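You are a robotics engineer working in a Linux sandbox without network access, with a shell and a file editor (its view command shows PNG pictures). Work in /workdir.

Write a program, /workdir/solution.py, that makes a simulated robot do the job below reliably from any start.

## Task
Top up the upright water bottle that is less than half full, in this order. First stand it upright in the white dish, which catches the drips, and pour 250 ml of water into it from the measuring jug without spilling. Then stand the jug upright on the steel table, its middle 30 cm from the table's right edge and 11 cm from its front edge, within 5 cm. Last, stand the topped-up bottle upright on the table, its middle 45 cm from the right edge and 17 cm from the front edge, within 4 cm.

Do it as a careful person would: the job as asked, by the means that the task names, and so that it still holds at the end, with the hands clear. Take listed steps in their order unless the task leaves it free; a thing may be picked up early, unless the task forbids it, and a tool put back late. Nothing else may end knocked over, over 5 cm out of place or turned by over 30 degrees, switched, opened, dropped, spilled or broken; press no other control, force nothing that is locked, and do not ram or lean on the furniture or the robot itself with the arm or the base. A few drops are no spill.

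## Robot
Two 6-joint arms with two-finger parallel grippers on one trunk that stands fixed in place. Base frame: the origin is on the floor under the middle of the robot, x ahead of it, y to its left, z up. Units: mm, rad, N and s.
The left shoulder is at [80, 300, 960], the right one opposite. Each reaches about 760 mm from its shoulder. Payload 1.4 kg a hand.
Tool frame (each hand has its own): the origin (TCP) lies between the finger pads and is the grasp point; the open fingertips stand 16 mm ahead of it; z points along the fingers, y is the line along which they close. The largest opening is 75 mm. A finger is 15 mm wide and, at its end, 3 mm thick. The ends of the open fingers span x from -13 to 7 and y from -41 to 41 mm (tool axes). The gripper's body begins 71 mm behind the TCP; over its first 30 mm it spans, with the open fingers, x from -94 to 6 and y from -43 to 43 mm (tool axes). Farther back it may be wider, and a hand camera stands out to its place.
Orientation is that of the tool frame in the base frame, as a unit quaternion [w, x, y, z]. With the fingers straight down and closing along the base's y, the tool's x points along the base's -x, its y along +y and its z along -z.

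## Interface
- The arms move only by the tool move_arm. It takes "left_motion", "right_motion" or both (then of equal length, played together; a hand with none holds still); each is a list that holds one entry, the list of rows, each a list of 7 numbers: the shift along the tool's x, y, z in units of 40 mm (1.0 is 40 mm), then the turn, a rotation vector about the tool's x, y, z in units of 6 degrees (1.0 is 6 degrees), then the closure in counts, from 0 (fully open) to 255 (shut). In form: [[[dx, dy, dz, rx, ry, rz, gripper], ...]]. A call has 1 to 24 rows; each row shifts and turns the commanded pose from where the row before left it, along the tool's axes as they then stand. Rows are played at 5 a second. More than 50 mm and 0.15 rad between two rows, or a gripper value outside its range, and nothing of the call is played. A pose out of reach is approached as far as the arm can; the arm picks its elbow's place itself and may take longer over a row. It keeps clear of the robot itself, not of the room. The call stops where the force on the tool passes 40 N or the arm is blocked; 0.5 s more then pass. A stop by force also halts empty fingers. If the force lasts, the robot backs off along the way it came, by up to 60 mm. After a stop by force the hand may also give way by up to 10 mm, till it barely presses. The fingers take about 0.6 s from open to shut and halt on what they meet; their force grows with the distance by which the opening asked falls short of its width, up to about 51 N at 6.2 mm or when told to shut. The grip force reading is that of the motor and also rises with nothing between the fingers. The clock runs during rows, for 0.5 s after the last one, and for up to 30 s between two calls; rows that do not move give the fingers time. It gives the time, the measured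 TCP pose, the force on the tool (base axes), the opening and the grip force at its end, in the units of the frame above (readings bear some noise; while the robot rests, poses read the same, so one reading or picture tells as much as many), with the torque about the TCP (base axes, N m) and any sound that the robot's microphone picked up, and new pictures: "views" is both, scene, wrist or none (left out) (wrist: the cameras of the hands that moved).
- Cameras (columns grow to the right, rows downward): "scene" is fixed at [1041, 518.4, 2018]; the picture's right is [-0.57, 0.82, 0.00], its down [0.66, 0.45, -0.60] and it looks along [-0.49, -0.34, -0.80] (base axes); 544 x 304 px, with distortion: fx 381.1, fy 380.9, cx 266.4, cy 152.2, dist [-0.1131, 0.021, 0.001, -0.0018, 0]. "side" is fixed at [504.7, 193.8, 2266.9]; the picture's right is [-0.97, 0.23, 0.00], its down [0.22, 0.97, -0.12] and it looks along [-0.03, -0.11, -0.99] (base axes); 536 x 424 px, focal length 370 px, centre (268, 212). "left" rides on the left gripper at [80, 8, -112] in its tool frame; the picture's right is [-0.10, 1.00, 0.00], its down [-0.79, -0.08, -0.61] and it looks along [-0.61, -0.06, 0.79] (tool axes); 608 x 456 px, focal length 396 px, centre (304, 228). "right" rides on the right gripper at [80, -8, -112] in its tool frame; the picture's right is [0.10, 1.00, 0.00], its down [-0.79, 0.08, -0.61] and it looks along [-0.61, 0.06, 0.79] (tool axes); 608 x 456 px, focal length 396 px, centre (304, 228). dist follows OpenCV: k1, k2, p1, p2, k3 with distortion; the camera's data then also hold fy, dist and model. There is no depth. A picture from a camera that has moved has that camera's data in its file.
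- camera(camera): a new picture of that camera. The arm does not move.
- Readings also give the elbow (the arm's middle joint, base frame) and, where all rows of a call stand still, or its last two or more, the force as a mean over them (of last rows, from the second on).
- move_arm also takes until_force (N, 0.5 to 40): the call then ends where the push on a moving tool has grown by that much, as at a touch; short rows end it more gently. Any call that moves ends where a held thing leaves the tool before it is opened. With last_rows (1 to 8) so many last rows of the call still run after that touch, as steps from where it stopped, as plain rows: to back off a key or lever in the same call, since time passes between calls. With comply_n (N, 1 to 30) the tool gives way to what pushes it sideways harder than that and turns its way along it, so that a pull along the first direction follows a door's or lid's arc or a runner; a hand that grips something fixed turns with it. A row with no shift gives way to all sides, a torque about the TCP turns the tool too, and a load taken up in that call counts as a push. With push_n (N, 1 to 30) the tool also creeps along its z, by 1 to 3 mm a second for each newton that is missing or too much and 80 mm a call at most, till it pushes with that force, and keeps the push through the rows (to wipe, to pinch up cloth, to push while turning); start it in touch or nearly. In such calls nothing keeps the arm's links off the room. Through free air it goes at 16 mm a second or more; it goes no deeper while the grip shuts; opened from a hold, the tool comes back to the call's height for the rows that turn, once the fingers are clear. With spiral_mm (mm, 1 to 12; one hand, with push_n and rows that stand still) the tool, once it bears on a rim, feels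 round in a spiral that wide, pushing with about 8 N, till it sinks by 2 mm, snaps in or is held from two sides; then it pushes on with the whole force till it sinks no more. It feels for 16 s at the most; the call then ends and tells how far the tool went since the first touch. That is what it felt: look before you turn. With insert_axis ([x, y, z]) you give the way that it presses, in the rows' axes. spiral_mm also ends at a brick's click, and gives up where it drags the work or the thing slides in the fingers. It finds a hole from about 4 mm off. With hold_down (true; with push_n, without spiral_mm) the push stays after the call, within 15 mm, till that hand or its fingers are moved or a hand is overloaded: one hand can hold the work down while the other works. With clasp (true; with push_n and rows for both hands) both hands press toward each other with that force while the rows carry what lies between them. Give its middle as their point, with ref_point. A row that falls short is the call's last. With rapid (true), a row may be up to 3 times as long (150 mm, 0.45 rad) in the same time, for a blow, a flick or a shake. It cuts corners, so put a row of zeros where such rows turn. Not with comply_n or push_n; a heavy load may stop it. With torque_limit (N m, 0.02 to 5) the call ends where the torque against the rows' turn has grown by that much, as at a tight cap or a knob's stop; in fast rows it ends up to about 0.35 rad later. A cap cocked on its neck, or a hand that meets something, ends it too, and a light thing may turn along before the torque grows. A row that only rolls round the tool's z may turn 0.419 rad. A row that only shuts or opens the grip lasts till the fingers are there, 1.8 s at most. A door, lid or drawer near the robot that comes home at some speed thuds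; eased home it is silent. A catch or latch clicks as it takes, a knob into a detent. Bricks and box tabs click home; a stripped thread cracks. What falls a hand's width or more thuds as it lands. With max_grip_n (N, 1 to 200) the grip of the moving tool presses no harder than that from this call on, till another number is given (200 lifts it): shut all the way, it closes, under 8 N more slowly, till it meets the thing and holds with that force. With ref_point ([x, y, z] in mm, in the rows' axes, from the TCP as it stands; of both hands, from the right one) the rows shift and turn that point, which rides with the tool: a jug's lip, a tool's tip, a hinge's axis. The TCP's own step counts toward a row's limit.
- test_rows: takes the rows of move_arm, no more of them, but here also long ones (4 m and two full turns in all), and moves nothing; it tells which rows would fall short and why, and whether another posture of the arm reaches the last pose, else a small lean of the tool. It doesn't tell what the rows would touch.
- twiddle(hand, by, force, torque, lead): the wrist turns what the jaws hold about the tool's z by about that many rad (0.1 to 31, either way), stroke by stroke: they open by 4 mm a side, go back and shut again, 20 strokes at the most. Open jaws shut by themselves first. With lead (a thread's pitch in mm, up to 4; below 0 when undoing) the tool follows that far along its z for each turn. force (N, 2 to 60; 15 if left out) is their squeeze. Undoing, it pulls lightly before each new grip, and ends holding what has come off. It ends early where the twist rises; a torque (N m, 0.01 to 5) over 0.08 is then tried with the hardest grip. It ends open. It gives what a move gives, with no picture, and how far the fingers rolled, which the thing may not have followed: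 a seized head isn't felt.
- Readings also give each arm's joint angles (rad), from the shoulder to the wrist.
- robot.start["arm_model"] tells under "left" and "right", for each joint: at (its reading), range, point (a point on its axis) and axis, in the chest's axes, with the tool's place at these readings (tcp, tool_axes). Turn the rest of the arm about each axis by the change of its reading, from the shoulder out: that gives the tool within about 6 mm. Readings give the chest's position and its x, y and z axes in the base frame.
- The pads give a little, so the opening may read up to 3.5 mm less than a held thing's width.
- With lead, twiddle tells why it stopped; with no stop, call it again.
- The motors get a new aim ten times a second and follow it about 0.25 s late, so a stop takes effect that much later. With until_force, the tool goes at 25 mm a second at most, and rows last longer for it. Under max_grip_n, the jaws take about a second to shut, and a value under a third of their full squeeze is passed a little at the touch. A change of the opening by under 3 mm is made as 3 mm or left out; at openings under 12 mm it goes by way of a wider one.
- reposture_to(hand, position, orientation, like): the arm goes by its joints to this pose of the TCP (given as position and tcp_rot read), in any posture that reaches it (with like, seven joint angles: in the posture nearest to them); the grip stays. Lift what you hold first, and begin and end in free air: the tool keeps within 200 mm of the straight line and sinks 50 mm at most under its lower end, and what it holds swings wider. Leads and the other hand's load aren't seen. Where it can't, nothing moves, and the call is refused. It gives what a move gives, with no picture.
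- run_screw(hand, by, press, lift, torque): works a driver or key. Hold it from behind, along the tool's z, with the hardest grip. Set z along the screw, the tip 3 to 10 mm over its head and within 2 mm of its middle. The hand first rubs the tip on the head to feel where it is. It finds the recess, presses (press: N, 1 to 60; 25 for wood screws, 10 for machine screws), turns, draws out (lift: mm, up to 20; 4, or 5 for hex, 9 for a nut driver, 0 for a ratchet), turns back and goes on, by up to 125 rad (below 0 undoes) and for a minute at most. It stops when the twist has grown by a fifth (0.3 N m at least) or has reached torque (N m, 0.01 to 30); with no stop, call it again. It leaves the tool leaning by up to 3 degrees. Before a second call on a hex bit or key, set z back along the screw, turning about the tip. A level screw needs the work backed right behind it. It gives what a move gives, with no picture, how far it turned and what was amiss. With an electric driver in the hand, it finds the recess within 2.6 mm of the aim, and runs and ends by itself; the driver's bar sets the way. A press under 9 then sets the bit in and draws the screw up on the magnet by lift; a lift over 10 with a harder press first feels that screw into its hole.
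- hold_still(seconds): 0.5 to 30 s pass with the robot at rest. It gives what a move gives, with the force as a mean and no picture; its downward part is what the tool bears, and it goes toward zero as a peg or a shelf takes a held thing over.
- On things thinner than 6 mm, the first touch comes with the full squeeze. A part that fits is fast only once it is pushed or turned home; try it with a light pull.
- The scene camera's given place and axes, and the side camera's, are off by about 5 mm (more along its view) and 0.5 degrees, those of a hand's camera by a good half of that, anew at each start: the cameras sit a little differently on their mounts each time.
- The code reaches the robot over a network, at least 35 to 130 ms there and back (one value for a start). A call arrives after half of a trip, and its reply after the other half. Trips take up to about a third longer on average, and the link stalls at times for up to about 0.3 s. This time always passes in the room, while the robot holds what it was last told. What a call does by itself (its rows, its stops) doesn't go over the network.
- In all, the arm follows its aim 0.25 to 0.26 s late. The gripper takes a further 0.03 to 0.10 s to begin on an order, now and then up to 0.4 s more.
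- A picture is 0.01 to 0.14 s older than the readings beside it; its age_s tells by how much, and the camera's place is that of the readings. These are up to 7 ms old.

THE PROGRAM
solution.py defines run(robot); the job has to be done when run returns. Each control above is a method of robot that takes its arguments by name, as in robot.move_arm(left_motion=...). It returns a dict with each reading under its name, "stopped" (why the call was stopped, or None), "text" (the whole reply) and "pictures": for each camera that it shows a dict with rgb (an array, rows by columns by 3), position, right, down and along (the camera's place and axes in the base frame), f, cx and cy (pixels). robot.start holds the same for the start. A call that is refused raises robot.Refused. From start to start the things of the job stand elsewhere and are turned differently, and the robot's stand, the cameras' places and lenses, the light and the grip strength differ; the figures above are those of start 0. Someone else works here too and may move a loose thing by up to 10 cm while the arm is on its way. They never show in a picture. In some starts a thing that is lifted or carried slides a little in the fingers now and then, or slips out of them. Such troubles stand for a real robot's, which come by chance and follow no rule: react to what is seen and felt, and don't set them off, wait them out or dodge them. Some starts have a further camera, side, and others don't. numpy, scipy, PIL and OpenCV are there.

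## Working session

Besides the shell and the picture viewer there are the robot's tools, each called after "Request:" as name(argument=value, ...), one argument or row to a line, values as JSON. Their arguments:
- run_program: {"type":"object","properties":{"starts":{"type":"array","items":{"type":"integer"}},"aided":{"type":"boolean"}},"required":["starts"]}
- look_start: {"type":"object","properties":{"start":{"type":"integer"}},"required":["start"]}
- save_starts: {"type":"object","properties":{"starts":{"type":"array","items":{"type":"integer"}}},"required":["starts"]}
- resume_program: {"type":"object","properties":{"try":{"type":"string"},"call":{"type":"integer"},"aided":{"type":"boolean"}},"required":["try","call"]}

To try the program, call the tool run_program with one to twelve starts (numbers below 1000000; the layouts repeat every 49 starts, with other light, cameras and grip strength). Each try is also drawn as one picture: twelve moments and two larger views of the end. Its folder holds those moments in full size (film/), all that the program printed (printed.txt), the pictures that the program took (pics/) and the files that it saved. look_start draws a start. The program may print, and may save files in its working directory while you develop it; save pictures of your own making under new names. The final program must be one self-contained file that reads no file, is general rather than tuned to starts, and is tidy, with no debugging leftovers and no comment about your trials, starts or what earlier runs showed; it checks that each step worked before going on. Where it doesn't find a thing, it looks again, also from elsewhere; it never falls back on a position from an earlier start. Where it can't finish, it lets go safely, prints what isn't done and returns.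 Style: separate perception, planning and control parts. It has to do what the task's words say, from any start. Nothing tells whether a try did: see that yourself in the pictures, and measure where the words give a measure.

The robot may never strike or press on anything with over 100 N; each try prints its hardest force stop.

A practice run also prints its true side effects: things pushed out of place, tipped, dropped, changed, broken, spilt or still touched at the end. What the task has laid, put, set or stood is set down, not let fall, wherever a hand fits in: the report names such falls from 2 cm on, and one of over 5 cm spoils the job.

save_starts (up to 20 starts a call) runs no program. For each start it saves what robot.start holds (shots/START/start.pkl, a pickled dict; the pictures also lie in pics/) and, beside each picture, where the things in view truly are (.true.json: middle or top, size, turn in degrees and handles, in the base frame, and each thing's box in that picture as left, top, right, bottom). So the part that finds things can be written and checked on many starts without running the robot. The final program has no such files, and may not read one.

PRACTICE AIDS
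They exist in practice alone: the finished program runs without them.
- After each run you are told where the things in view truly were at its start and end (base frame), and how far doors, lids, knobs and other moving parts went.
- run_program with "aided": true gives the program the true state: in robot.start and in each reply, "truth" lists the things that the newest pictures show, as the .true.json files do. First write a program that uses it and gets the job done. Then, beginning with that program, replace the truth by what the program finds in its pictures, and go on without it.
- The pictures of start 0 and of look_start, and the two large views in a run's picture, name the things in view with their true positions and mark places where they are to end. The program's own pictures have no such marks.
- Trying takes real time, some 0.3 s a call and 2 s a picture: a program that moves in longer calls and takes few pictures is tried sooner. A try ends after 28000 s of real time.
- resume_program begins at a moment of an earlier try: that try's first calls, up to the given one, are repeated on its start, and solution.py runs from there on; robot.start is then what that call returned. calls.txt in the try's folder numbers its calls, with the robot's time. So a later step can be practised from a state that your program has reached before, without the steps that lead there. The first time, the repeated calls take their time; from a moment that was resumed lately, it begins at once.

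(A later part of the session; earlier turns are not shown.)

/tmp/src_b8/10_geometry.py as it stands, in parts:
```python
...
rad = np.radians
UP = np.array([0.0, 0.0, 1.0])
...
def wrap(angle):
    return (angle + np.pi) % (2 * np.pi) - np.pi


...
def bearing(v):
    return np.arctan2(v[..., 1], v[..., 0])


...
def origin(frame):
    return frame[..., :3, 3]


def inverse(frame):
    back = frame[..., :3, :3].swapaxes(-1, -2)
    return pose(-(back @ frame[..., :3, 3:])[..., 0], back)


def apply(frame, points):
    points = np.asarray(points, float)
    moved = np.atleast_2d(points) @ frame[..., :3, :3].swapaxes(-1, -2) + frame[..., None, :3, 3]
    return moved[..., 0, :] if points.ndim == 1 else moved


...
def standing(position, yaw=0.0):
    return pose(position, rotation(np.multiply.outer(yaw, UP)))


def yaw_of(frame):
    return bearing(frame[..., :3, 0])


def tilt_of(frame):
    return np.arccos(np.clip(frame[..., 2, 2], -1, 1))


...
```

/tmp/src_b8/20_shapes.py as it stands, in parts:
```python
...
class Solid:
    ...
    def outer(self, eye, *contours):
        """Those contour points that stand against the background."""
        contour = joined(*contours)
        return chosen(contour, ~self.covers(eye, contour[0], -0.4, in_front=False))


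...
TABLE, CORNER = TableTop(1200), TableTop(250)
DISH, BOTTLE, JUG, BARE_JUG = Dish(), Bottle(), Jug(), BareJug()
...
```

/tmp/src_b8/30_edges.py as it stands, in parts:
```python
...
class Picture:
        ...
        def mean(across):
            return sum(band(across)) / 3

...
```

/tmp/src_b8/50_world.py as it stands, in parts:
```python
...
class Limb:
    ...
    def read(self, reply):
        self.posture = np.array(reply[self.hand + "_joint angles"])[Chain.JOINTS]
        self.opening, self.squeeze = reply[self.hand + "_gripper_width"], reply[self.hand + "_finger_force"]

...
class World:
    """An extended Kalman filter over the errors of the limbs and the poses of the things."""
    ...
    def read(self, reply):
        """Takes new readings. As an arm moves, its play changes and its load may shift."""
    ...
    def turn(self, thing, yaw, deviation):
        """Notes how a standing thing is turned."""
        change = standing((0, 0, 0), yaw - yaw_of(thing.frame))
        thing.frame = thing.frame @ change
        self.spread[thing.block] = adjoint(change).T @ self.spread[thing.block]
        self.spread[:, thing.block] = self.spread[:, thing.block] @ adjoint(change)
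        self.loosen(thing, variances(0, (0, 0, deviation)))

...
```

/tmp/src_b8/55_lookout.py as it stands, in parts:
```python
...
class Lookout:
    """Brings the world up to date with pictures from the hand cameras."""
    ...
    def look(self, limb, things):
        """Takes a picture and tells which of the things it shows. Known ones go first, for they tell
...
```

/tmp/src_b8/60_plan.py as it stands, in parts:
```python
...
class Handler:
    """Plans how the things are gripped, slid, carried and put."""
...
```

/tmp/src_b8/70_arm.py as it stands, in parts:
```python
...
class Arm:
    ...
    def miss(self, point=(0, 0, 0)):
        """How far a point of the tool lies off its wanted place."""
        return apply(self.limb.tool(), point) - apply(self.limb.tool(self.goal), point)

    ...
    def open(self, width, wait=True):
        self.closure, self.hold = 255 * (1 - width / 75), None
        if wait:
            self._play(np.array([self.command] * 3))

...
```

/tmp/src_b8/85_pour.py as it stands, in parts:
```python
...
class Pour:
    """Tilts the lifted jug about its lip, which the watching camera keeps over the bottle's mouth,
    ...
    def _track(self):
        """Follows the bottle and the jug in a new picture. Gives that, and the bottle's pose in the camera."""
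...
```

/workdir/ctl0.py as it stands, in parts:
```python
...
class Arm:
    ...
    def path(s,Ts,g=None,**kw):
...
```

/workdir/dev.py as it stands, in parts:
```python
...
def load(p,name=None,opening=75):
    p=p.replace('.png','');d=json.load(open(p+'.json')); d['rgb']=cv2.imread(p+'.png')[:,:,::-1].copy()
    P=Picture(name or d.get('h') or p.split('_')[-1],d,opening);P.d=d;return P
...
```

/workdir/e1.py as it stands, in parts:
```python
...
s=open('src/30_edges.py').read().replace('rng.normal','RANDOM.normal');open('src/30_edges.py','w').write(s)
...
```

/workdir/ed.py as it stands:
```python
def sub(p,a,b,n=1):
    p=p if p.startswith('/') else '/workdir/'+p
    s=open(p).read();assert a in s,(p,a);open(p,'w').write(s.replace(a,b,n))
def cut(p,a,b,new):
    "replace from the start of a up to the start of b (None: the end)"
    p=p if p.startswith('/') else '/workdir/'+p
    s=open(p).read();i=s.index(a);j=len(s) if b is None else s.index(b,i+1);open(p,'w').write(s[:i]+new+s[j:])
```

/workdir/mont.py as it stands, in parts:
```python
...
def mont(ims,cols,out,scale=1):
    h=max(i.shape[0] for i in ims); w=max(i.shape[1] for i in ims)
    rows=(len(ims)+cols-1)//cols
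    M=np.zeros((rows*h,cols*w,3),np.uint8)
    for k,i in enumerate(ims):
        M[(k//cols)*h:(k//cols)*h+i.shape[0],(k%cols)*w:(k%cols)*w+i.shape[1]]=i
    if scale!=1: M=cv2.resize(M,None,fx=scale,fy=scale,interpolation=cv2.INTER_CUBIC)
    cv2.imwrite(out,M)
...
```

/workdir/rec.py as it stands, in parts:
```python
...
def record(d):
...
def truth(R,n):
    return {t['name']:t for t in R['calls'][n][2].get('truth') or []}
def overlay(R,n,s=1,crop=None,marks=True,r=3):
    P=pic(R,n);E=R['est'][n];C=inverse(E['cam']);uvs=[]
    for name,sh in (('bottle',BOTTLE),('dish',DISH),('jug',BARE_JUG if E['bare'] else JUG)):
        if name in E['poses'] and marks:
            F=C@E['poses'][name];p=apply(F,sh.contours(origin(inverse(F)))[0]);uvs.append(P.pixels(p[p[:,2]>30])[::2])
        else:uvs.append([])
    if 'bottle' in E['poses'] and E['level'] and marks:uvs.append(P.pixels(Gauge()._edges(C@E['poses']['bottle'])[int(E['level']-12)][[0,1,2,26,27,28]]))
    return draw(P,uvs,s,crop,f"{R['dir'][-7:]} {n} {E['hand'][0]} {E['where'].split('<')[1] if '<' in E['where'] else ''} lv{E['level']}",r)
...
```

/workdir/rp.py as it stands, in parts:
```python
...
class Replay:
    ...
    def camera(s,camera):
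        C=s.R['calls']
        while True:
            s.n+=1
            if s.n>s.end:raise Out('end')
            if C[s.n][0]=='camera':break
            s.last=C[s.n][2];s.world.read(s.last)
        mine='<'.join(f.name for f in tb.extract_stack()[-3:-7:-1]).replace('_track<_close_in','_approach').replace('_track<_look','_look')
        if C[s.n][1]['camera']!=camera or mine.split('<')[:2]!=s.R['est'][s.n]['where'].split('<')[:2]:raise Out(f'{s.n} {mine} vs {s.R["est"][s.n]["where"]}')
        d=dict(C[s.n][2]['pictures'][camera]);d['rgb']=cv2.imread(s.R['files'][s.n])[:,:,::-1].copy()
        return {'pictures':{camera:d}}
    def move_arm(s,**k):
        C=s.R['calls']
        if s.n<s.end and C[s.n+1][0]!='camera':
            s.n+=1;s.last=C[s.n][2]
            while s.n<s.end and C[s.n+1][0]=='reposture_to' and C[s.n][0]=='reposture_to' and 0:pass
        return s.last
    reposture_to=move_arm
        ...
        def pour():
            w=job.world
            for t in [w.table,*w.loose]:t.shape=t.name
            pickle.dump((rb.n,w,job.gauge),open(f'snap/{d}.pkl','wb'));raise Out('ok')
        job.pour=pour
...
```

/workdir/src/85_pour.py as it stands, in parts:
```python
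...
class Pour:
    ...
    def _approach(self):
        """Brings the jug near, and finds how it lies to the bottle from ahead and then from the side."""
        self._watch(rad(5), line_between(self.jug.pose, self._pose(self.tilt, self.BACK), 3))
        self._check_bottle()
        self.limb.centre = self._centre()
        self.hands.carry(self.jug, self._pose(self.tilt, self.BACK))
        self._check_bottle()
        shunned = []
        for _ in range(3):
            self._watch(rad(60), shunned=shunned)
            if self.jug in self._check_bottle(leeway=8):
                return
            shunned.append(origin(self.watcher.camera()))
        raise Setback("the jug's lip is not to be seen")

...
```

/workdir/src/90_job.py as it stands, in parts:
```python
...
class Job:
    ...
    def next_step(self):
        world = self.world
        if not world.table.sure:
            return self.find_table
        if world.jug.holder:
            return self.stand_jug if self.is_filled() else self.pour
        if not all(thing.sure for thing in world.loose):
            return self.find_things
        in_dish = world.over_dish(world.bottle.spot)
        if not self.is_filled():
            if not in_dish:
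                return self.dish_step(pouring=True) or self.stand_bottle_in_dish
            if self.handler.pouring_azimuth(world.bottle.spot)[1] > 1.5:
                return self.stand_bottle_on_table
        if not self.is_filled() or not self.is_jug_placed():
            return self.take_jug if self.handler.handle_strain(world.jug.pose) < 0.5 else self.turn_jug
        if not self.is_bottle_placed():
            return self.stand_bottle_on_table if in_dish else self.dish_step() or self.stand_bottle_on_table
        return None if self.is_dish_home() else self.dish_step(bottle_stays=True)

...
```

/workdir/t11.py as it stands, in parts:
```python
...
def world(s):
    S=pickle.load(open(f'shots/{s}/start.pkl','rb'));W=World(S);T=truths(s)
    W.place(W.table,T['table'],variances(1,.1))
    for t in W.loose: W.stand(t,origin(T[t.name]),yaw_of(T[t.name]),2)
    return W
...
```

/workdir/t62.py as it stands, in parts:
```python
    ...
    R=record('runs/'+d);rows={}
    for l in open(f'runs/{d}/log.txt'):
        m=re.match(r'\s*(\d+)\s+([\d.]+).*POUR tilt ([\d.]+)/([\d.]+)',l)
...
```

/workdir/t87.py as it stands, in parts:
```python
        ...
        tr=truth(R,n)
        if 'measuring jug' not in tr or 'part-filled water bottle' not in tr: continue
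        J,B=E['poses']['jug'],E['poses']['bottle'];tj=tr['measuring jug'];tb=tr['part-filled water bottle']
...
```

```bash
cd /workdir && python3 - <<'EOF'
import sys;sys.path.insert(0,'/workdir')
from ed import *
sub('rp.py',"s.R['est'][s.n]['where'].split('<')[:2]","s.R['est'][s.n]['where'].replace('_make_sure','_sight').split('<')[:2]")
cut('rp.py',"        if s.n<s.end and C[s.n+1][0]!='camera':","        return s.last","""        if 'max_grip_n' in k:
            while s.n<s.end and C[s.n+1][0]!='camera':
                s.n+=1;s.last=C[s.n][2]
                if 'max_grip_n' in C[s.n][1]:break
                s.world.read(s.last)
        elif s.n<s.end and C[s.n+1][0]!='camera' and 'max_grip_n' not in C[s.n+1][1]:
            s.n+=1;s.last=C[s.n][2]
""")
EOF
sed -n 17,32p rp.py; export OMP_NUM_THREADS=1 OPENBLAS_NUM_THREADS=1
(timeout 570 python3 rp.py $(ls runs | grep -E '^02[12]_start') > /tmp/rp1.txt 2>&1 &) ; timeout 570 python3 rp.py $(ls runs | grep -E '^023_start') 024_start219 024_start228 024_start224 2>&1 | cut -c1-200; sleep 100; cut -c1-200 /tmp/rp1.txt
```

```text
        d=dict(C[s.n][2]['pictures'][camera]);d['rgb']=cv2.imread(s.R['files'][s.n])[:,:,::-1].copy()
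        return {'pictures':{camera:d}}
    def move_arm(s,**k):
        C=s.R['calls']
        if 'max_grip_n' in k:
            while s.n<s.end and C[s.n+1][0]!='camera':
                s.n+=1;s.last=C[s.n][2]
                if 'max_grip_n' in C[s.n][1]:break
                s.world.read(s.last)
        elif s.n<s.end and C[s.n+1][0]!='camera' and 'max_grip_n' not in C[s.n+1][1]:
            s.n+=1;s.last=C[s.n][2]
        return s.last
    reposture_to=move_arm
if __name__=='__main__':
    os.makedirs('snap',exist_ok=True)
    for d in sys.argv[1:]:
Setback: the dish has slipped out
023_start174 30 look<seek<find_things<attempt vs look<move_dish<g<<lambda> 30 13s
023_start176 ok 52 18s
023_start177 ok 50 22s
023_start178 ok 70 25s
023_start179 16 look<_sight<take<move_dish vs look<_make_sure<take<move_dish 16 16s
023_start180 ok 51 19s
023_start181 ok 48 22s
023_start184 ok 51 22s
Setback: the dish has slipped out
024_start219 28 look<seek<find_things<attempt vs look<move_dish<g<<lambda> 28 19s
Setback: the dish has slipped out
024_start228 31 look<seek<find_things<attempt vs look<move_dish<g<<lambda> 31 19s
Setback: the bottle has been moved
024_start224 82 look<seek<find_things<attempt vs look<_sight<take<take_jug 82 40s
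021_start49 ok 67 19s
Setback: the fingers missed the dish
021_start51 24 look<seek<find_things<attempt vs look<check<lift<take_bottle 24 18s
021_start52 15 look<_sight<take<move_dish vs look<_make_sure<take<move_dish 15 17s
Setback: the left arm stopped: stopped in row 4 (left hand): the held thing left the tool; the commanded pose is now the measured one
021_start53 ok 85 28s
Setback: the left arm stopped: stopped in row 5 (left hand): the held thing left the tool; the commanded pose is now the measured one
Setback: the left arm stopped: stopped in row 5 (left hand): the held thing left the tool; the commanded pose is now the measured one
021_start56 ok 111 35s
021_start57 ok 82 33s
021_start59 ok 48 24s
021_start61 42 look<seek<find_things<attempt vs look<_make_sure<take<take_bottle 42 23s
Setback: the dish has slipped out
022_start111 30 look<seek<find_things<attempt vs look<move_dish<g<<lambda> 30 19s
Setback: the left arm stopped: stopped in row 4 (left hand): the held thing left the tool; the commanded pose is now the measured one
022_start113 ok 87 32s
022_start114 34 look<move_dish<<lambda><attempt vs look<check<move_dish<g 34 19s
022_start115 15 look<_sight<take<move_dish vs look<_make_sure<take<move_dish 15 17s
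022_start116 ok 66 31s
```

```bash
cd /workdir && sleep 60; tail -5 /tmp/rp1.txt | cut -c1-150; ls snap | wc -l; cat > rq.py <<'EOF'
"replays the pour's perception from a snapshot, under variants: python3 rq.py NAME 'code' [RUN...]"
from rp import *
import re,__main__
for k in ('World','Limb','Thing','Gauge','Chain','Picture'):setattr(__main__,k,globals()[k])
def snapshot(d):
    n,w,g=pickle.load(open(f'snap/{d}.pkl','rb'))
    for t in [w.table,*w.loose]:t.shape=dict(table=TABLE,dish=DISH,bottle=BOTTLE,jug=JUG)[t.shape]
    return n,w,g
def errors(R,n,w):
    tr=truth(R,n)
    if 'measuring jug' not in tr or 'part-filled water bottle' not in tr:return None
    J,B=w.jug.pose,w.bottle.pose;tj=tr['measuring jug'];tb_=tr['part-filled water bottle']
    az=bearing(J[:3,2]) if tilt_of(J)>.2 else yaw_of(J);Z=standing((0,0,0),-az)[:3,:3]
    e=Z@((apply(J,(-14.7,0,72.4))-tj['centre'])-(apply(B,(0,0,117))-tb_['centre']))
    dt=tilt_of(J)-rad(tj.get('tilt',0));dy=wrap(yaw_of(J)-rad(tj['yaw']+180))
    lever=Z@(apply(J,JUG.LIP)-apply(J,(-14.7,0,72.4)))
    top=Z@(B[:3,2]-UP)*117
    lip=e+np.cross((0,dt,0),lever)+np.cross((0,0,dy),lever)-top
    return [np.degrees(tilt_of(J)),*e,np.degrees(dt),np.degrees(dy),*lip,*top[:2]]
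def replay(d):
    R=record('runs/'+d);n0,w,g=snapshot(d);rb=Replay(R);rb.n,rb.world=n0,w
    W={}
    for l in open(f'runs/{d}/log.txt'):
        m=re.match(r'\s*(\d+)\s.* r \S+ \S+ miss.* W([\d.]+) lead',l)
        if m:W[int(m[1])]=float(m[2])
    class Cam:
        def camera(s,camera):
            dd=dict(R['calls'][n][2]['pictures'][camera]);dd['rgb']=cv2.imread(R['files'][n])[:,:,::-1].copy();return {'pictures':{camera:dd}}
    lo=Lookout(Cam(),w);lo.gauge=g;limb=w.limbs['right'];left=w.limbs['left'];rows=[];usual=0;checks=0
    P=Pour.__new__(Pour);P.lookout,P.watcher,P.world,P.jug,P.bottle,P.limb,P.usual_score,P.blind_looks=lo,left,w,w.jug,w.bottle,limb,0.,0
    class H:
        def holds(s,l):return True
        def check(s,t,*near):return lo.look(left,[*near,t])
    P.hands=H()
    for n in range(n0+1,max(R['calls'])):
        c=R['calls'][n]
        if c[0]!='camera':
            if n in W:limb.weight=W[n]
            w.read(c[2])
            if checks:limb.centre=apply(w.jug.frame,Handler.CENTRES['jug']+(25*max(tilt_of(w.jug.pose),rad(28)),0,0))
            continue
        where=R['est'][n]['where']
        if 'stand_jug' in where or 'free' in where or 'find' in where:break
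        try:
            if '_check_bottle' in where:
                if len(rows)>8:break
                lo.look(left,[w.bottle,w.jug]);checks+=1
            else:P._track()
        except Setback as e:print(d,n,e);break
        r=errors(R,n,w)
        if r:rows.append(r+['_check' in where,P.usual_score,n])
    return np.array(rows)
if __name__=='__main__':
    name,code=sys.argv[1:3];exec(code);res={}
    for d in sys.argv[3:] or sorted(x[:-4] for x in os.listdir('snap')):
        res[d]=replay(d)
    pickle.dump(res,open(f'/tmp/rq_{name}.pkl','wb'))
EOF
cat > rs.py <<'EOF'
import pickle,sys,numpy as np
np.set_printoptions(precision=1,suppress=True,linewidth=170)
for name in sys.argv[1:]:
    if name=='-v':continue
    res=pickle.load(open(f'/tmp/rq_{name}.pkl','rb'));A=[]
    for d,r in res.items():
        c=r[:,11]==1;out=[r[c&(r[:,0]>20)][-1,6:9]]
        for lo,hi in ((26,36),(43,50),(52,70)):
            m=(r[:,0]>lo)&(r[:,0]<hi)&~c;out.append(r[m,6:9].mean(0) if m.any() else np.full(3,np.nan))
        A.append(np.concatenate(out))
        if '-v' in sys.argv:print(d,*out,'top',r[-1,9:11],'dt,dy',r[-1,4:6],'sc %.2f'%r[~c,12].mean(),(r[~c,12]==0).sum())
    A=np.array(A);m=np.nanmean(A,0);print(name,len(A),'mean',*m.reshape(4,3));print(name,'   sd  ',*np.nanstd(A,0).reshape(4,3))
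    print(name,'   worst off mean',*[np.sort(np.nan_to_num(np.hypot(*(A-m)[:,k:k+2].T)))[-3:] for k in (0,3,6,9)])
EOF
export OMP_NUM_THREADS=1 OPENBLAS_NUM_THREADS=1; time timeout 500 python3 rq.py base 'pass' && python3 rs.py base -v
```

```text
Setback: the left arm stopped: stopped in row 5 (left hand): the held thing left the tool; the commanded pose is now the measured one
022_start118 ok 79 33s
022_start120 ok 69 28s
Setback: the load has slid in the left hand
022_start124 34 look<seek<find_things<attempt vs look<set_down<stand_bottle_in_dish<g 34 23s
27
022_start116 95 the bottle is not where it was
021_start49 [ 0.3 -1.  -0.7] [1.1 0.4 0.3] [-2.  -2.4 -0.3] [-2.4 -2.1 -0.4] top [ 0.6 -0.1] dt,dy [-0.8 -1.2] sc 0.40 0
021_start53 [ 0.4  0.1 -1.7] [-0.2 -1.2 -0.4] [-2.1 -1.8 -1.3] [-2.4 -1.4 -1.2] top [ 1.1 -0.1] dt,dy [ 0.5 -1.3] sc 0.37 0
021_start56 [ 0.6  1.  -0.3] [ 1.5  1.  -0.1] [-0.9 -2.7 -0.9] [-1.7 -3.4 -1.5] top [0.5 0.6] dt,dy [-0.2 -1.1] sc 0.43 0
021_start57 [-0.1 -0.8 -0.1] [ 0.2 -1.  -0.3] [-1.6 -2.7 -0.9] [-2.8 -3.  -0.8] top [0.6 0.2] dt,dy [-0.3 -1.2] sc 0.41 0
021_start59 [ 0.5  0.3 -1. ] [ 1.3  0.9 -1. ] [ 1.4 -0.4  0.1] [ 1.3 -1.6 -0.1] top [-0.7 -0.4] dt,dy [ 0.1 -1.8] sc 0.39 0
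022_start113 [ 0.8 -1.2  0.3] [ 0.1 -1.7 -1.5] [-2.3 -2.8 -2.7] [-3.4 -3.4 -2.6] top [1.4 0.6] dt,dy [-0.5  0.4] sc 0.42 0
022_start116 [1.4 0.1 0.2] [nan nan nan] [nan nan nan] [nan nan nan] top [0.2 0. ] dt,dy [ 0.3 -0.6] sc nan 0
022_start118 [-1.1 -1.6 -0.2] [-0.2 -1.  -0.5] [-0.6 -2.6 -1. ] [-1.9 -2.6 -0.7] top [ 1.3 -0.1] dt,dy [-0.2 -0.3] sc 0.39 0
022_start120 [-0.6 -0.2  1.3] [2.  0.8 0.4] [-0.8 -0.8 -0.6] [-1.5 -2.5 -0.5] top [0.7 0.1] dt,dy [ 0.1 -1.2] sc 0.38 0
023_start176 [ 0.3 -1.3  0.1] [-0.5 -1.5 -0.1] [-1.5 -2.6 -0.8] [-1.9 -3.4 -0.7] top [ 0.9 -0. ] dt,dy [-0.2 -0.7] sc 0.42 0
023_start177 [ 0.5  0.3 -0.8] [ 0.6 -0.9 -1. ] [-1.  -1.  -0.5] [-1.7 -1.1 -0.1] top [ 0.1 -0.3] dt,dy [-0.6 -0.1] sc 0.42 0
023_start178 [ 2.  -1.  -0.3] [ 1.6 -2.   0.3] [-0.7 -3.  -0.6] [-1.5 -3.  -0.9] top [0.3 0.2] dt,dy [-0.8  0.3] sc 0.32 1
023_start180 [ 0.3 -1.3 -0.1] [-0.4 -0.6 -0.1] [-1.2 -0.1 -0.4] [-1.3 -1.3 -0. ] top [ 0.4 -0.2] dt,dy [-0.2 -0.7] sc 0.41 0
023_start181 [-0.2  0.4  0.5] [-0.  -1.2  0.1] [-1.2 -2.1  0. ] [-1.9 -4.5 -1.1] top [0.1 0.1] dt,dy [-0.2 -1.5] sc 0.39 0
023_start184 [0.  2.  2.2] [0.7 1.4 0.4] [ 0.1 -0.3 -0.5] [-0.3 -1.8 -0.9] top [-0.  -0.2] dt,dy [ 0.7 -1.1] sc 0.39 0
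024_start210 [ 1.2 -1.8  0.6] [ 0.7 -1.6 -0.2] [0.9 0.  0.1] [ 0.8 -0.4  0.1] top [ 0.1 -0.3] dt,dy [-0.2 -1.3] sc 0.35 0
024_start214 [12.8 48.2 24.6] [nan nan nan] [nan nan nan] [nan nan nan] top [ 0.1 -0.1] dt,dy [-3.9 12.2] sc nan 0
024_start225 [0.7 0.2 0.8] [-0.2 -1.7 -0.3] [-1.8 -2.9 -1.4] [-2.1 -4.1 -0.8] top [0.5 0.5] dt,dy [-0.5 -0.1] sc 0.39 0
024_start231 [-0.2 -0.8  1.2] [ 0.1 -2.3 -0.5] [ 0.5 -1.  -0.4] [ 0.4 -1.2  0.2] top [-0.  0.] dt,dy [-0.5 -0.4] sc 0.36 0
025_start217 [-0.8 -2.6 -2. ] [-1.1 -1.7 -0.1] [-2.7 -3.2 -0.6] [-2.5 -3.6 -0.4] top [0.3 0.5] dt,dy [-0.9 -0.6] sc 0.38 0
025_start230 [ 0.9 -0.7 -0.4] [-0.5 -2.5 -0.1] [-2.6 -3.9 -1. ] [-3.4 -5.5 -0.7] top [0.7 0.3] dt,dy [-0.7 -1. ] sc 0.35 0
025_start232 [ 0.8 -1.  -1.6] [ 1.  -1.2 -1.7] [ 0.3 -1.9 -1. ] [ 0.7 -2.4 -1.3] top [-0.2 -0.1] dt,dy [-0.2 -0.7] sc 0.38 0
025_start233 [ 0.2 -0.2 -1.5] [ 1.8  0.3 -1.8] [ 2.   1.2 -0.8] [ 1.7 -0.2 -1.3] top [-0.5 -0.3] dt,dy [ 0.2 -1.2] sc 0.31 0
025_start250 [-1.2 -1.7 -0.3] [-0.9 -1.8 -0.1] [-1.6 -2.   0.3] [-2.3 -2.9 -0.3] top [0.5 0.1] dt,dy [-1.  -0.7] sc 0.32 0
025_start251 [1.5 0.6 0.7] [ 0.2 -1.9  0.3] [-0.3 -1.3  0.5] [-0.4 -0.6  0. ] top [ 0.1 -0.1] dt,dy [-0.9 -1.4] sc 0.31 0
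025_start255 [ 0.2 -1.2 -0.5] [-1.3 -1.9  0.1] [-3.9 -5.  -1.1] [-4.8 -7.1 -1.5] top [0.6 0.3] dt,dy [-0.7 -1.1] sc 0.38 0
025_start274 [ 1.2 -1.2  2. ] [ 0.4 -0.2  0.5] [0.  0.8 0.2] [-0.2 -1.  -0.7] top [ 0.6 -0.2] dt,dy [-0.7 -0.6] sc 0.35 1
base 27 mean [0.8 1.3 0.9] [ 0.3 -0.9 -0.3] [-0.9 -1.8 -0.6] [-1.4 -2.6 -0.7]
base    sd   [2.5 9.3 4.8] [0.9 1.1 0.6] [1.3 1.4 0.7] [1.5 1.6 0.6]
base    worst off mean [ 3.6  4.2 48.5] [2.2 2.4 2.4] [2.8 4.2 4.3] [3.5 3.9 5.6]
real	2m55.395s
user	2m57.000s
sys	0m14.374s
/workdir/rs.py:11: RuntimeWarning: Mean of empty slice.
  if '-v' in sys.argv:print(d,*out,'top',r[-1,9:11],'dt,dy',r[-1,4:6],'sc %.2f'%r[~c,12].mean(),(r[~c,12]==0).sum())
numpy/_core/_methods.py:144: RuntimeWarning: invalid value encountered in scalar divide
  ret = ret.dtype.type(ret / rcount)
```

```bash
cd /workdir && export OMP_NUM_THREADS=1 OPENBLAS_NUM_THREADS=1; python3 - <<'EOF'
from rec import *
R=record('runs/025_start255')
ns=[n for n,E in R['est'].items() if '_stream' in E['where']]
for n in (ns[0],ns[-1]):
    T=truth(R,n);print(n,T['measuring jug'],T['part-filled water bottle'])
print(ns)
EOF
sed -n 1,150p src/20_shapes.py; python3 rec.py 025_start255 2 60 70 90 120
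```

```text
84 {'name': 'measuring jug', 'centre': [526.0, -98.0, 1128.0], 'size': [173.0, 120.0, 145.0], 'yaw': -65.0, 'tilt': 28, 'foot_top_z': [1022.0, 1234.0], 'handles': [[555.0, -159.0, 1172.0]]} {'name': 'part-filled water bottle', 'centre': [481.0, 0.0, 1011.0], 'size': [65.0, 62.0, 234.0], 'yaw': -17.0, 'tilt': 0, 'foot_top_z': [894.0, 1128.0]}
187 {'name': 'measuring jug', 'centre': [517.0, -93.0, 1179.0], 'size': [173.0, 120.0, 145.0], 'yaw': -65.0, 'tilt': 62, 'foot_top_z': [1068.0, 1290.0], 'handles': [[530.0, -121.0, 1253.0]]} {'name': 'part-filled water bottle', 'centre': [481.0, 0.0, 1011.0], 'size': [65.0, 62.0, 234.0], 'yaw': -17.0, 'tilt': 0, 'foot_top_z': [894.0, 1128.0]}
[84, 86, 88, 90, 92, 94, 96, 98, 100, 102, 104, 106, 108, 110, 112, 114, 116, 118, 120, 122, 124, 126, 128, 130, 132, 134, 136, 138, 140, 142, 144, 146, 148, 150, 152, 154, 161, 163, 165, 167, 169, 171, 173, 175, 177, 179, 181, 183, 185, 187]
# ======================================================================================
# Perception: the shapes of the things (origin in the middle of the foot, z up)
# ======================================================================================

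EDGE, BRIGHT, BLUE, RIDGE, GLINT = range(5)  # how a contour shows in a picture


def labelled(points, normals, kind):
    """A contour: its points, their outward normals across the line of sight, and their kinds."""
    return points, normals, np.full(len(points), kind)


def curve_contour(eye, points, directions, outward, kind):
    normals = unit(np.cross(points - eye, directions))
    normals *= np.where((normals * outward).sum(1) < 0, -1, 1)[:, None]
    return labelled(points, normals, kind)


def ring_contour(eye, radius, height, count, kind):
    points, outward = circle(radius, height, count)
    return curve_contour(eye, points, np.cross(UP, outward), outward, kind)


def joined(*contours):
    return [np.concatenate(column) for column in zip(*contours)]


def chosen(contour, keep):
    return [column[keep] for column in contour]


class Solid:
    """A body of revolution, given by (radius, height) pairs from the foot up."""
    HULL = ()  # upright cylinders (x, radius, bottom, top) that enclose the whole thing
    BLUENESS = (-0.6, 0.35)  # the range of log(blue / red) in its middle
    BESIDE = np.array([-8.0, -5.0, 5.0, 8.0])  # pixels outward of its contour, where no edge should be
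    ROUND = True

    def __init__(self, profile, spacing):
        self.samples, directions = resampled(profile, spacing)
        self.slopes = -directions[:, 0] / np.maximum(directions[:, 1], 1e-3)
        self.axis = np.outer(np.linspace(0.1, 0.85, 12) * profile[-1][1], UP)
        self.skin = np.concatenate([circle(radius, height, radius // 7 + 1)[0] + (x, 0, 0)
                                    for x, radius, bottom, top in self.HULL
                                    for height in np.linspace(bottom, top, (top - bottom) // 70 + 2)])

    def radius_at(self, height):
        return np.interp(height, self.samples[:, 1], self.samples[:, 0], left=-99, right=-99)

    def distance(self, points):
        x, radius, bottom, top = np.transpose(self.HULL)
        beside = np.hypot(points[..., :1] - x, points[..., 1:2]) - radius
        beyond = np.maximum(bottom - points[..., 2:], points[..., 2:] - top)
        return box_distance(np.stack([beside, beyond], -1)).min(-1)

    def covers(self, eye, points, margin, in_front=True):
        """Whether the lines of sight to the points pass through the body."""
        rays = points - eye
        radii, heights = self.samples.T
        rise = np.where(np.abs(rays[:, 2:]) < 1e-6, 1e-6, rays[:, 2:])
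        nearest = -(rays[:, :2] @ eye[:2])[:, None] / (rays[:, :2] ** 2).sum(1, keepdims=True)
        reach = np.c_[(heights - eye[2]) / rise, nearest]
        limits = np.c_[np.broadcast_to(radii, (len(rays), len(radii))), self.radius_at(eye[2] + nearest * rise)]
        inside = (norm(eye[:2] + reach[..., None] * rays[:, None, :2]) < limits + margin) & (reach > 0)
        return (inside & (reach < 1) if in_front else inside).any(1)

    def silhouette(self, eye, kind):
        radii, heights = self.samples.T
        cosine = (radii - self.slopes * (eye[2] - heights)) / max(norm(eye[:2]), 1e-3)
        keep = np.tile(np.abs(cosine) < 1, 2)
        half = np.arccos(np.clip(cosine, -1, 1))
        outward = heading(bearing(eye) + np.r_[half, -half])[:, :2]
        points = np.c_[outward * np.tile(radii, 2)[:, None], np.tile(heights, 2)][keep]
        return labelled(points, unit(np.c_[outward, np.tile(self.slopes, 2)])[keep], kind)

    def outer(self, eye, *contours):
        """Those contour points that stand against the background."""
        contour = joined(*contours)
        return chosen(contour, ~self.covers(eye, contour[0], -0.4, in_front=False))


def box_distance(excess):
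    """The signed distance to a box, from how far a point lies outside it along each axis."""
    return norm(np.maximum(excess, 0)) + np.minimum(excess.max(-1), 0)


class Dish(Solid):
    HULL = [(0, 61, 0, 41)]
    FLOOR = np.array([0.0, 0.0, 4.0])
    RIM, SLANT = (57.0, 41.0), 0.2  # radius and height
    SLACK = 22.0  # between its wall and a bottle in its middle

    def __init__(self):
        super().__init__([(50.7, 0), (58.5, 38)], 5)

    def contours(self, eye):
        return joined(ring_contour(eye, 61.2, 40, 64, BRIGHT),
                      self.outer(eye, self.silhouette(eye, EDGE), ring_contour(eye, 50.7, 0, 28, EDGE)))


class Bottle(Solid):
    HULL = [(0, 32, 0, 195), (0, 16, 195, 233)]
    BLUENESS, BESIDE = (0.05, 3), np.array([5.0, 8.0])
    MOUTH = np.array([0.0, 0.0, 232.5])
    WALL, EMPTY_WEIGHT = 0.2, 0.25

    def __init__(self):
        super().__init__([(28.3, 1.5), (31.7, 6.5), (31.9, 48), (31.6, 86), (31.2, 98), (29.6, 110),
                          (27.6, 122), (25.4, 134), (26.5, 146), (29.1, 158), (31.4, 170), (31.3, 182),
                          (28.5, 192), (22.5, 200), (17.6, 206), (12.2, 211), (12.9, 220), (12.6, 232)], 4)
        self.levels = np.arange(3.0, 232.0)
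        self.volumes = np.cumsum(np.pi * (self.radius_at(self.levels) - self.WALL) ** 2) / 1000

    def volume(self, level):
        return np.interp(level, self.levels, self.volumes)

    def level(self, volume):
        return np.interp(volume, self.volumes, self.levels)

    def contours(self, eye):
        return self.outer(eye, self.silhouette(eye, BLUE), ring_contour(eye, 28.3, 1.2, 36, BLUE),
                          ring_contour(eye, 12.6, 232.5, 32, BLUE))


class BareJug(Solid):
    """The jug without its spout and handle, for as long as their direction is unknown."""
    HULL = [(0, 105, 0, 145)]
    HEIGHT, SLANT, SPOUT = 144.8, 0.0675, 0.0
    RIM = (58.0, HEIGHT - 2)

    def __init__(self):
        super().__init__([(50.6, 1.7), (59.9, 139.3)], 7)
        angles = np.linspace(-np.pi, np.pi, 361)
        spout = self.SPOUT * np.exp(-np.abs(angles / 0.3) ** 1.93)
        rim = heading(angles) * (58.6 + spout)[:, None] + UP * self.HEIGHT
        self.rim, self.front_rim = resampled(rim, 4.5), resampled(rim[160:201], 4.5)
        heights = np.r_[8:112:7, 112:143:3][:, None]
        radii = 50.5 + self.SLANT * heights + spout * np.clip((heights - 122) / 22.8, 0, 1) ** 1.2
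        self.wall = heading(angles) * radii[..., None] + UP * heights[..., None]
        self.wall_normals = unit(np.cross(np.gradient(self.wall, axis=1), np.gradient(self.wall, axis=0)))

    def contours(self, eye):
        points, directions = self.rim
        rim = curve_contour(eye, points, directions, points * (1, 1, 0), RIDGE)
        facing = (self.wall_normals * (self.wall - eye)).sum(-1)
        grazed = np.nonzero(facing[:, 1:] * facing[:, :-1] < 0)
        return joined(rim, self.outer(eye, labelled(self.wall[grazed], self.wall_normals[grazed], EDGE),
                                      ring_contour(eye, 50.6, 1.7, 48, EDGE)))

Traceback (most recent call last):
  File "/workdir/rec.py", line 36, in <module>
    cols=int(a[1]);mont([overlay(R,n,marks='raw' not in a) for n in ns],cols,'v/a.png',min(1,1824/608/cols))
                         ~~~~~~~^^^^^^^^^^^^^^^^^^^^^^^^^^
  File "/workdir/rec.py", line 23, in overlay
    P=pic(R,n);E=R['est'][n];C=inverse(E['cam']);uvs=[]
  File "/workdir/rec.py", line 18, in pic
    h=R['calls'][n][1]['camera'];d=dict(R['calls'][n][2]['pictures'][h]);d['rgb']=cv2.imread(R['files'][n])[:,:,::-1].copy()
      ~~~~~~~~~~~~~~~~^^^^^^^^^^
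KeyError: 'camera'
```

```bash
cd /workdir && export OMP_NUM_THREADS=1 OPENBLAS_NUM_THREADS=1; python3 - <<'EOF'
from rec import *
R=record('runs/025_start255')
print([(n,E['where'][:40]) for n,E in R['est'].items() if 50<n<86])
ns=[n for n,E in R['est'].items() if '_check_bottle' in E['where']]
mont([overlay(R,n) for n in ns+[84,120,154]],3,'v/a.png',1)
EOF
```

```text
[(51, 'look<check<lift<take_jug'), (55, 'look<check<_check_bottle<_approach'), (68, 'look<check<_check_bottle<_approach'), (79, 'look<check<_check_bottle<_approach'), (83, '_approach<run<pour'), (84, '_look<look<_stream')]
```

View /workdir/v/a.png

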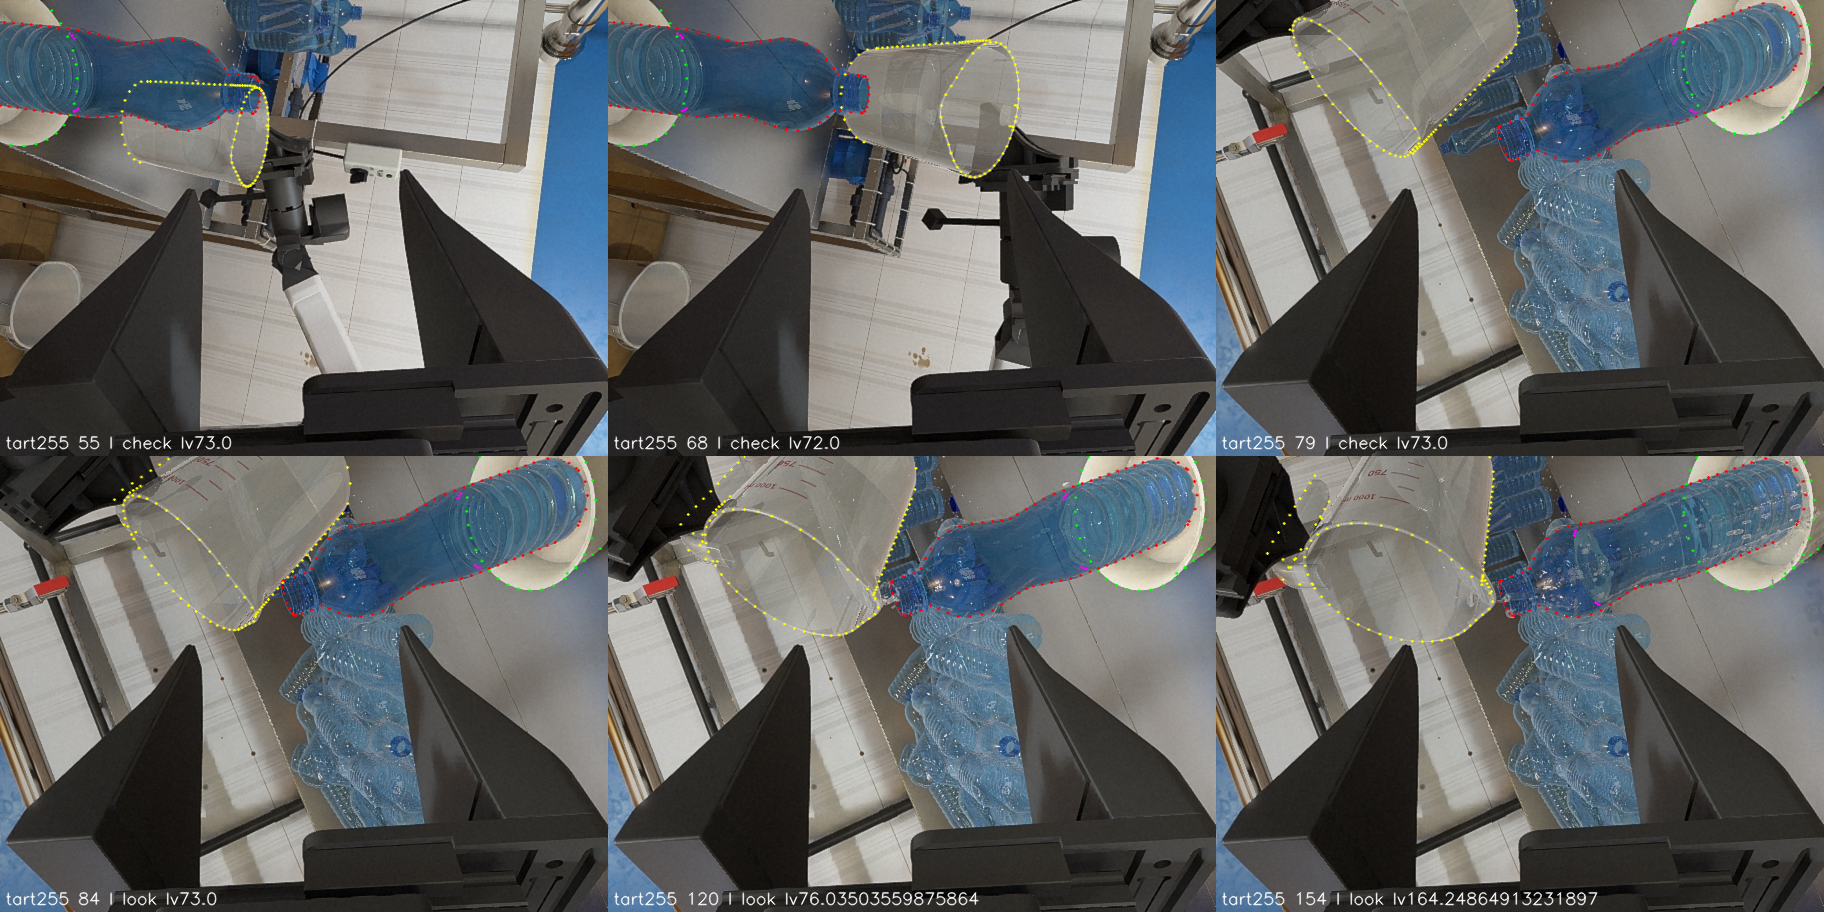

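```bash
cd /workdir && rm snap/024_start214.pkl snap/022_start116.pkl; cat > rv.py <<'EOF'
def sightvar(kj,kb,only=True,turn=None):
    "sight error factors in the pour's track"
    F=World._fit_spread;T=Pour._track;on=[not only]
    def f(self,thing,frame,share=1.0):
        S=F(self,thing,frame,share)
        if on[0] and thing.name in('jug','bottle'):
            s=origin(inverse(frame))*(kj if thing.name=='jug' else kb);S[:3,:3]+=np.outer(s,s)
            if turn:S[3:,3:]+=np.eye(3)*rad(turn[thing.name=='bottle'])**2
        return S
    def t(self):
        on[0]=True
        try:return T(self)
        finally:on[0]=not only
    World._fit_spread=f;Pour._track=t
EOF
export OMP_NUM_THREADS=1 OPENBLAS_NUM_THREADS=1
V="exec(open('rv.py').read());"
(timeout 280 python3 rq.py A "$V sightvar(.05,.05)"; timeout 280 python3 rq.py C "$V sightvar(0,.05)") & 
timeout 280 python3 rq.py B "$V sightvar(.05,0)"; timeout 280 python3 rq.py base pass; wait; python3 rs.py base A B C
```

```text
base 25 mean [ 0.4 -0.6 -0.1] [ 0.4 -0.9 -0.3] [-0.9 -1.8 -0.6] [-1.4 -2.6 -0.7]
base    sd   [0.7 1.  1. ] [0.8 1.1 0.6] [1.3 1.4 0.6] [1.6 1.6 0.6]
base    worst off mean [1.8 2.4 2.6] [2.2 2.2 2.4] [2.8 4.3 4.3] [3.5 4.  5.6]
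A 25 mean [ 0.3 -0.6 -0.1] [ 1.4 -0.2  0.4] [ 1.3 -0.2  0.5] [ 1.2 -0.7  0.6]
A    sd   [0.7 1.  1.1] [1.  1.3 1.1] [1.2 1.1 1. ] [1.1 1.4 1. ]
A    worst off mean [1.8 2.2 2.6] [2.4 3.1 4.2] [2.7 2.9 3.2] [3.  3.5 4.4]
B 25 mean [ 0.4 -0.6 -0.1] [ 1.4 -0.3  0.2] [ 1.1 -0.6  0. ] [ 0.8 -1.2 -0.2]
B    sd   [0.7 1.  1.1] [1.1 1.3 0.7] [1.2 1.3 0.7] [1.2 1.5 0.6]
B    worst off mean [1.8 2.4 2.6] [2.4 2.9 4.2] [3.  3.2 3.3] [2.6 3.3 5.1]
C 25 mean [ 0.4 -0.6 -0.1] [ 0.5 -0.8 -0. ] [-0.5 -1.3  0. ] [-0.8 -1.9  0.2]
C    sd   [0.7 1.  1. ] [0.8 1.1 1. ] [1.3 1.3 0.9] [1.5 1.5 0.8]
C    worst off mean [1.8 2.4 2.6] [2.3 2.4 2.5] [3.4 3.4 3.7] [3.  5.  5.2]
```

```bash
cd /workdir && python3 rs.py A -v
```

```text
021_start49 [ 0.3 -1.  -0.7] [2.6 1.1 1.3] [ 0.8 -0.9  1.4] [ 1.1 -0.3  1.5] top [ 0.5 -0.1] dt,dy [-0.9 -1.1] sc 0.40 0
021_start53 [ 0.4  0.1 -1.7] [ 1.6 -0.4  0.6] [ 1.5 -0.2  0.1] [1.7 0.5 0.3] top [ 1.1 -0.1] dt,dy [ 0.4 -1.2] sc 0.37 0
021_start56 [ 0.6  1.  -0.3] [4.3 2.9 1.7] [4.2 1.1 1.6] [3.6 0.4 1.1] top [0.4 0.5] dt,dy [-0.3 -0.9] sc 0.43 0
021_start57 [-0.1 -0.8 -0.1] [ 1.6 -0.1  1. ] [ 1.8 -0.4  1.2] [ 1.3 -0.1  1.4] top [0.5 0.2] dt,dy [-0.5 -0.9] sc 0.41 0
021_start59 [ 0.5  0.3 -1. ] [ 2.3  1.5 -0.9] [ 2.8  0.2 -0.2] [ 2.5 -1.1 -0.7] top [-0.6 -0.4] dt,dy [ 0.1 -1.8] sc 0.39 0
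022_start113 [ 0.8 -1.2  0.3] [ 1.4 -0.7 -0.3] [ 0.7 -0.2 -0.4] [-0.2 -0.4  0. ] top [1.2 0.5] dt,dy [-0.6  0.5] sc 0.42 0
022_start118 [-1.1 -1.6 -0.2] [ 1.3 -0.1  0.5] [ 2.2 -0.7  0.6] [ 1.1 -0.4  0.9] top [ 1.2 -0.1] dt,dy [-0.2 -0.1] sc 0.39 0
022_start120 [-0.7 -0.2  1.7] [3.5 2.1 2.3] [2.9 1.9 2. ] [2.9 1.1 2.3] top [0.6 0.1] dt,dy [-0. -1.] sc 0.38 0
023_start176 [ 0.2 -1.5  0.1] [ 0.5 -0.9  0.9] [ 0.4 -1.2  0.7] [ 0.3 -1.7  1.1] top [0.8 0.1] dt,dy [-0.3 -0.4] sc 0.42 0
023_start177 [ 0.5  0.3 -0.8] [ 1.9 -0.4 -2.7] [ 2.6  1.3 -3.1] [ 2.9  2.3 -2.2] top [ 0.3 -0.5] dt,dy [-0.6  0.3] sc 0.42 0
023_start178 [ 2.  -1.2 -0.5] [ 2.3 -1.4  1.1] [ 1.  -1.6  0.9] [ 1.  -1.1  1.4] top [0.3 0.3] dt,dy [-1.1  0.5] sc 0.32 1
023_start180 [ 0.3 -1.5 -0.2] [ 0.4 -0.2  0.8] [0.4 0.9 0.8] [ 0.7 -0.   1.2] top [ 0.4 -0.1] dt,dy [-0.3 -0.5] sc 0.41 0
023_start181 [-0.2  0.3  0.5] [ 1.3 -0.1  1.1] [ 1.2 -0.2  1.5] [ 0.9 -2.2  1. ] top [-0.   0.1] dt,dy [-0.2 -1.4] sc 0.39 0
023_start184 [0.  2.  2.2] [1.8 2.2 1.4] [1.9 1.2 0.9] [ 1.8 -0.2  0.6] top [-0.1 -0.1] dt,dy [ 0.5 -0.9] sc 0.39 0
024_start210 [ 1.3 -1.7  0.2] [ 1.1 -1.3 -0.4] [1.5 0.4 0. ] [2.  0.3 0.2] top [ 0.1 -0.3] dt,dy [-0.1 -1.3] sc 0.35 0
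024_start225 [0.7 0.2 0.8] [ 0.2 -1.4  0.1] [-0.4 -1.7  0.1] [-0.8 -3.   1.2] top [0.3 0.5] dt,dy [-0.4 -0.2] sc 0.39 0
024_start231 [-0.3 -0.8  1.2] [ 0.3 -2.2 -0.1] [ 0.7 -1.  -0.3] [ 1.4 -0.8  0.5] top [-0.  0.] dt,dy [-0.5 -0.4] sc 0.36 0
025_start217 [-0.7 -2.6 -2. ] [-0.  -1.   0.7] [-1.1 -1.9  0.4] [-0.3 -2.   0.7] top [0.3 0.5] dt,dy [-0.9 -0.5] sc 0.38 0
025_start230 [ 0.9 -0.7 -0.4] [ 0.9 -1.4  1.2] [ 0.7 -1.3  1.1] [ 0.6 -2.4  1.6] top [0.6 0.3] dt,dy [-0.7 -0.8] sc 0.35 0
025_start232 [ 0.6 -1.  -1.5] [ 1.6 -0.7 -1.1] [ 1.1 -1.2 -0.3] [ 1.5 -1.6 -0.5] top [-0.1 -0. ] dt,dy [-0.2 -0.6] sc 0.38 0
025_start233 [ 0.2 -0.2 -1.5] [ 2.3  0.6 -1.8] [ 2.8  1.5 -1. ] [ 2.3 -0.1 -1.5] top [-0.5 -0.3] dt,dy [ 0.2 -1.2] sc 0.31 0
025_start250 [-0.4 -1.3 -0.9] [ 1.  -0.6  0.1] [ 1.2 -0.1  0.6] [ 1.  -0.6  0.1] top [ 0.3 -0.1] dt,dy [-1.  -0.6] sc 0.32 0
025_start251 [1.4 0.6 0.7] [ 0.7 -1.6  0.6] [ 1.  -0.4  1.1] [1.4 0.5 0.8] top [ 0.1 -0.1] dt,dy [-0.9 -1.4] sc 0.31 0
025_start255 [ 0.2 -1.2 -0.5] [ 0.5 -0.5  1.6] [-0.5 -2.3  1.2] [-1.3 -4.3  1.1] top [0.4 0.3] dt,dy [-0.7 -1. ] sc 0.38 0
025_start274 [ 1.2 -1.3  1.7] [ 0.4 -0.2  0.7] [0.4 1.1 0.9] [1.1 0.1 0.7] top [ 0.5 -0.2] dt,dy [-0.7 -0.5] sc 0.35 1
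A 25 mean [ 0.3 -0.6 -0.1] [ 1.4 -0.2  0.4] [ 1.3 -0.2  0.5] [ 1.2 -0.7  0.6]
A    sd   [0.7 1.  1.1] [1.  1.3 1.1] [1.2 1.1 1. ] [1.1 1.4 1. ]
A    worst off mean [1.8 2.2 2.6] [2.4 3.1 4.2] [2.7 2.9 3.2] [3.  3.5 4.4]
```

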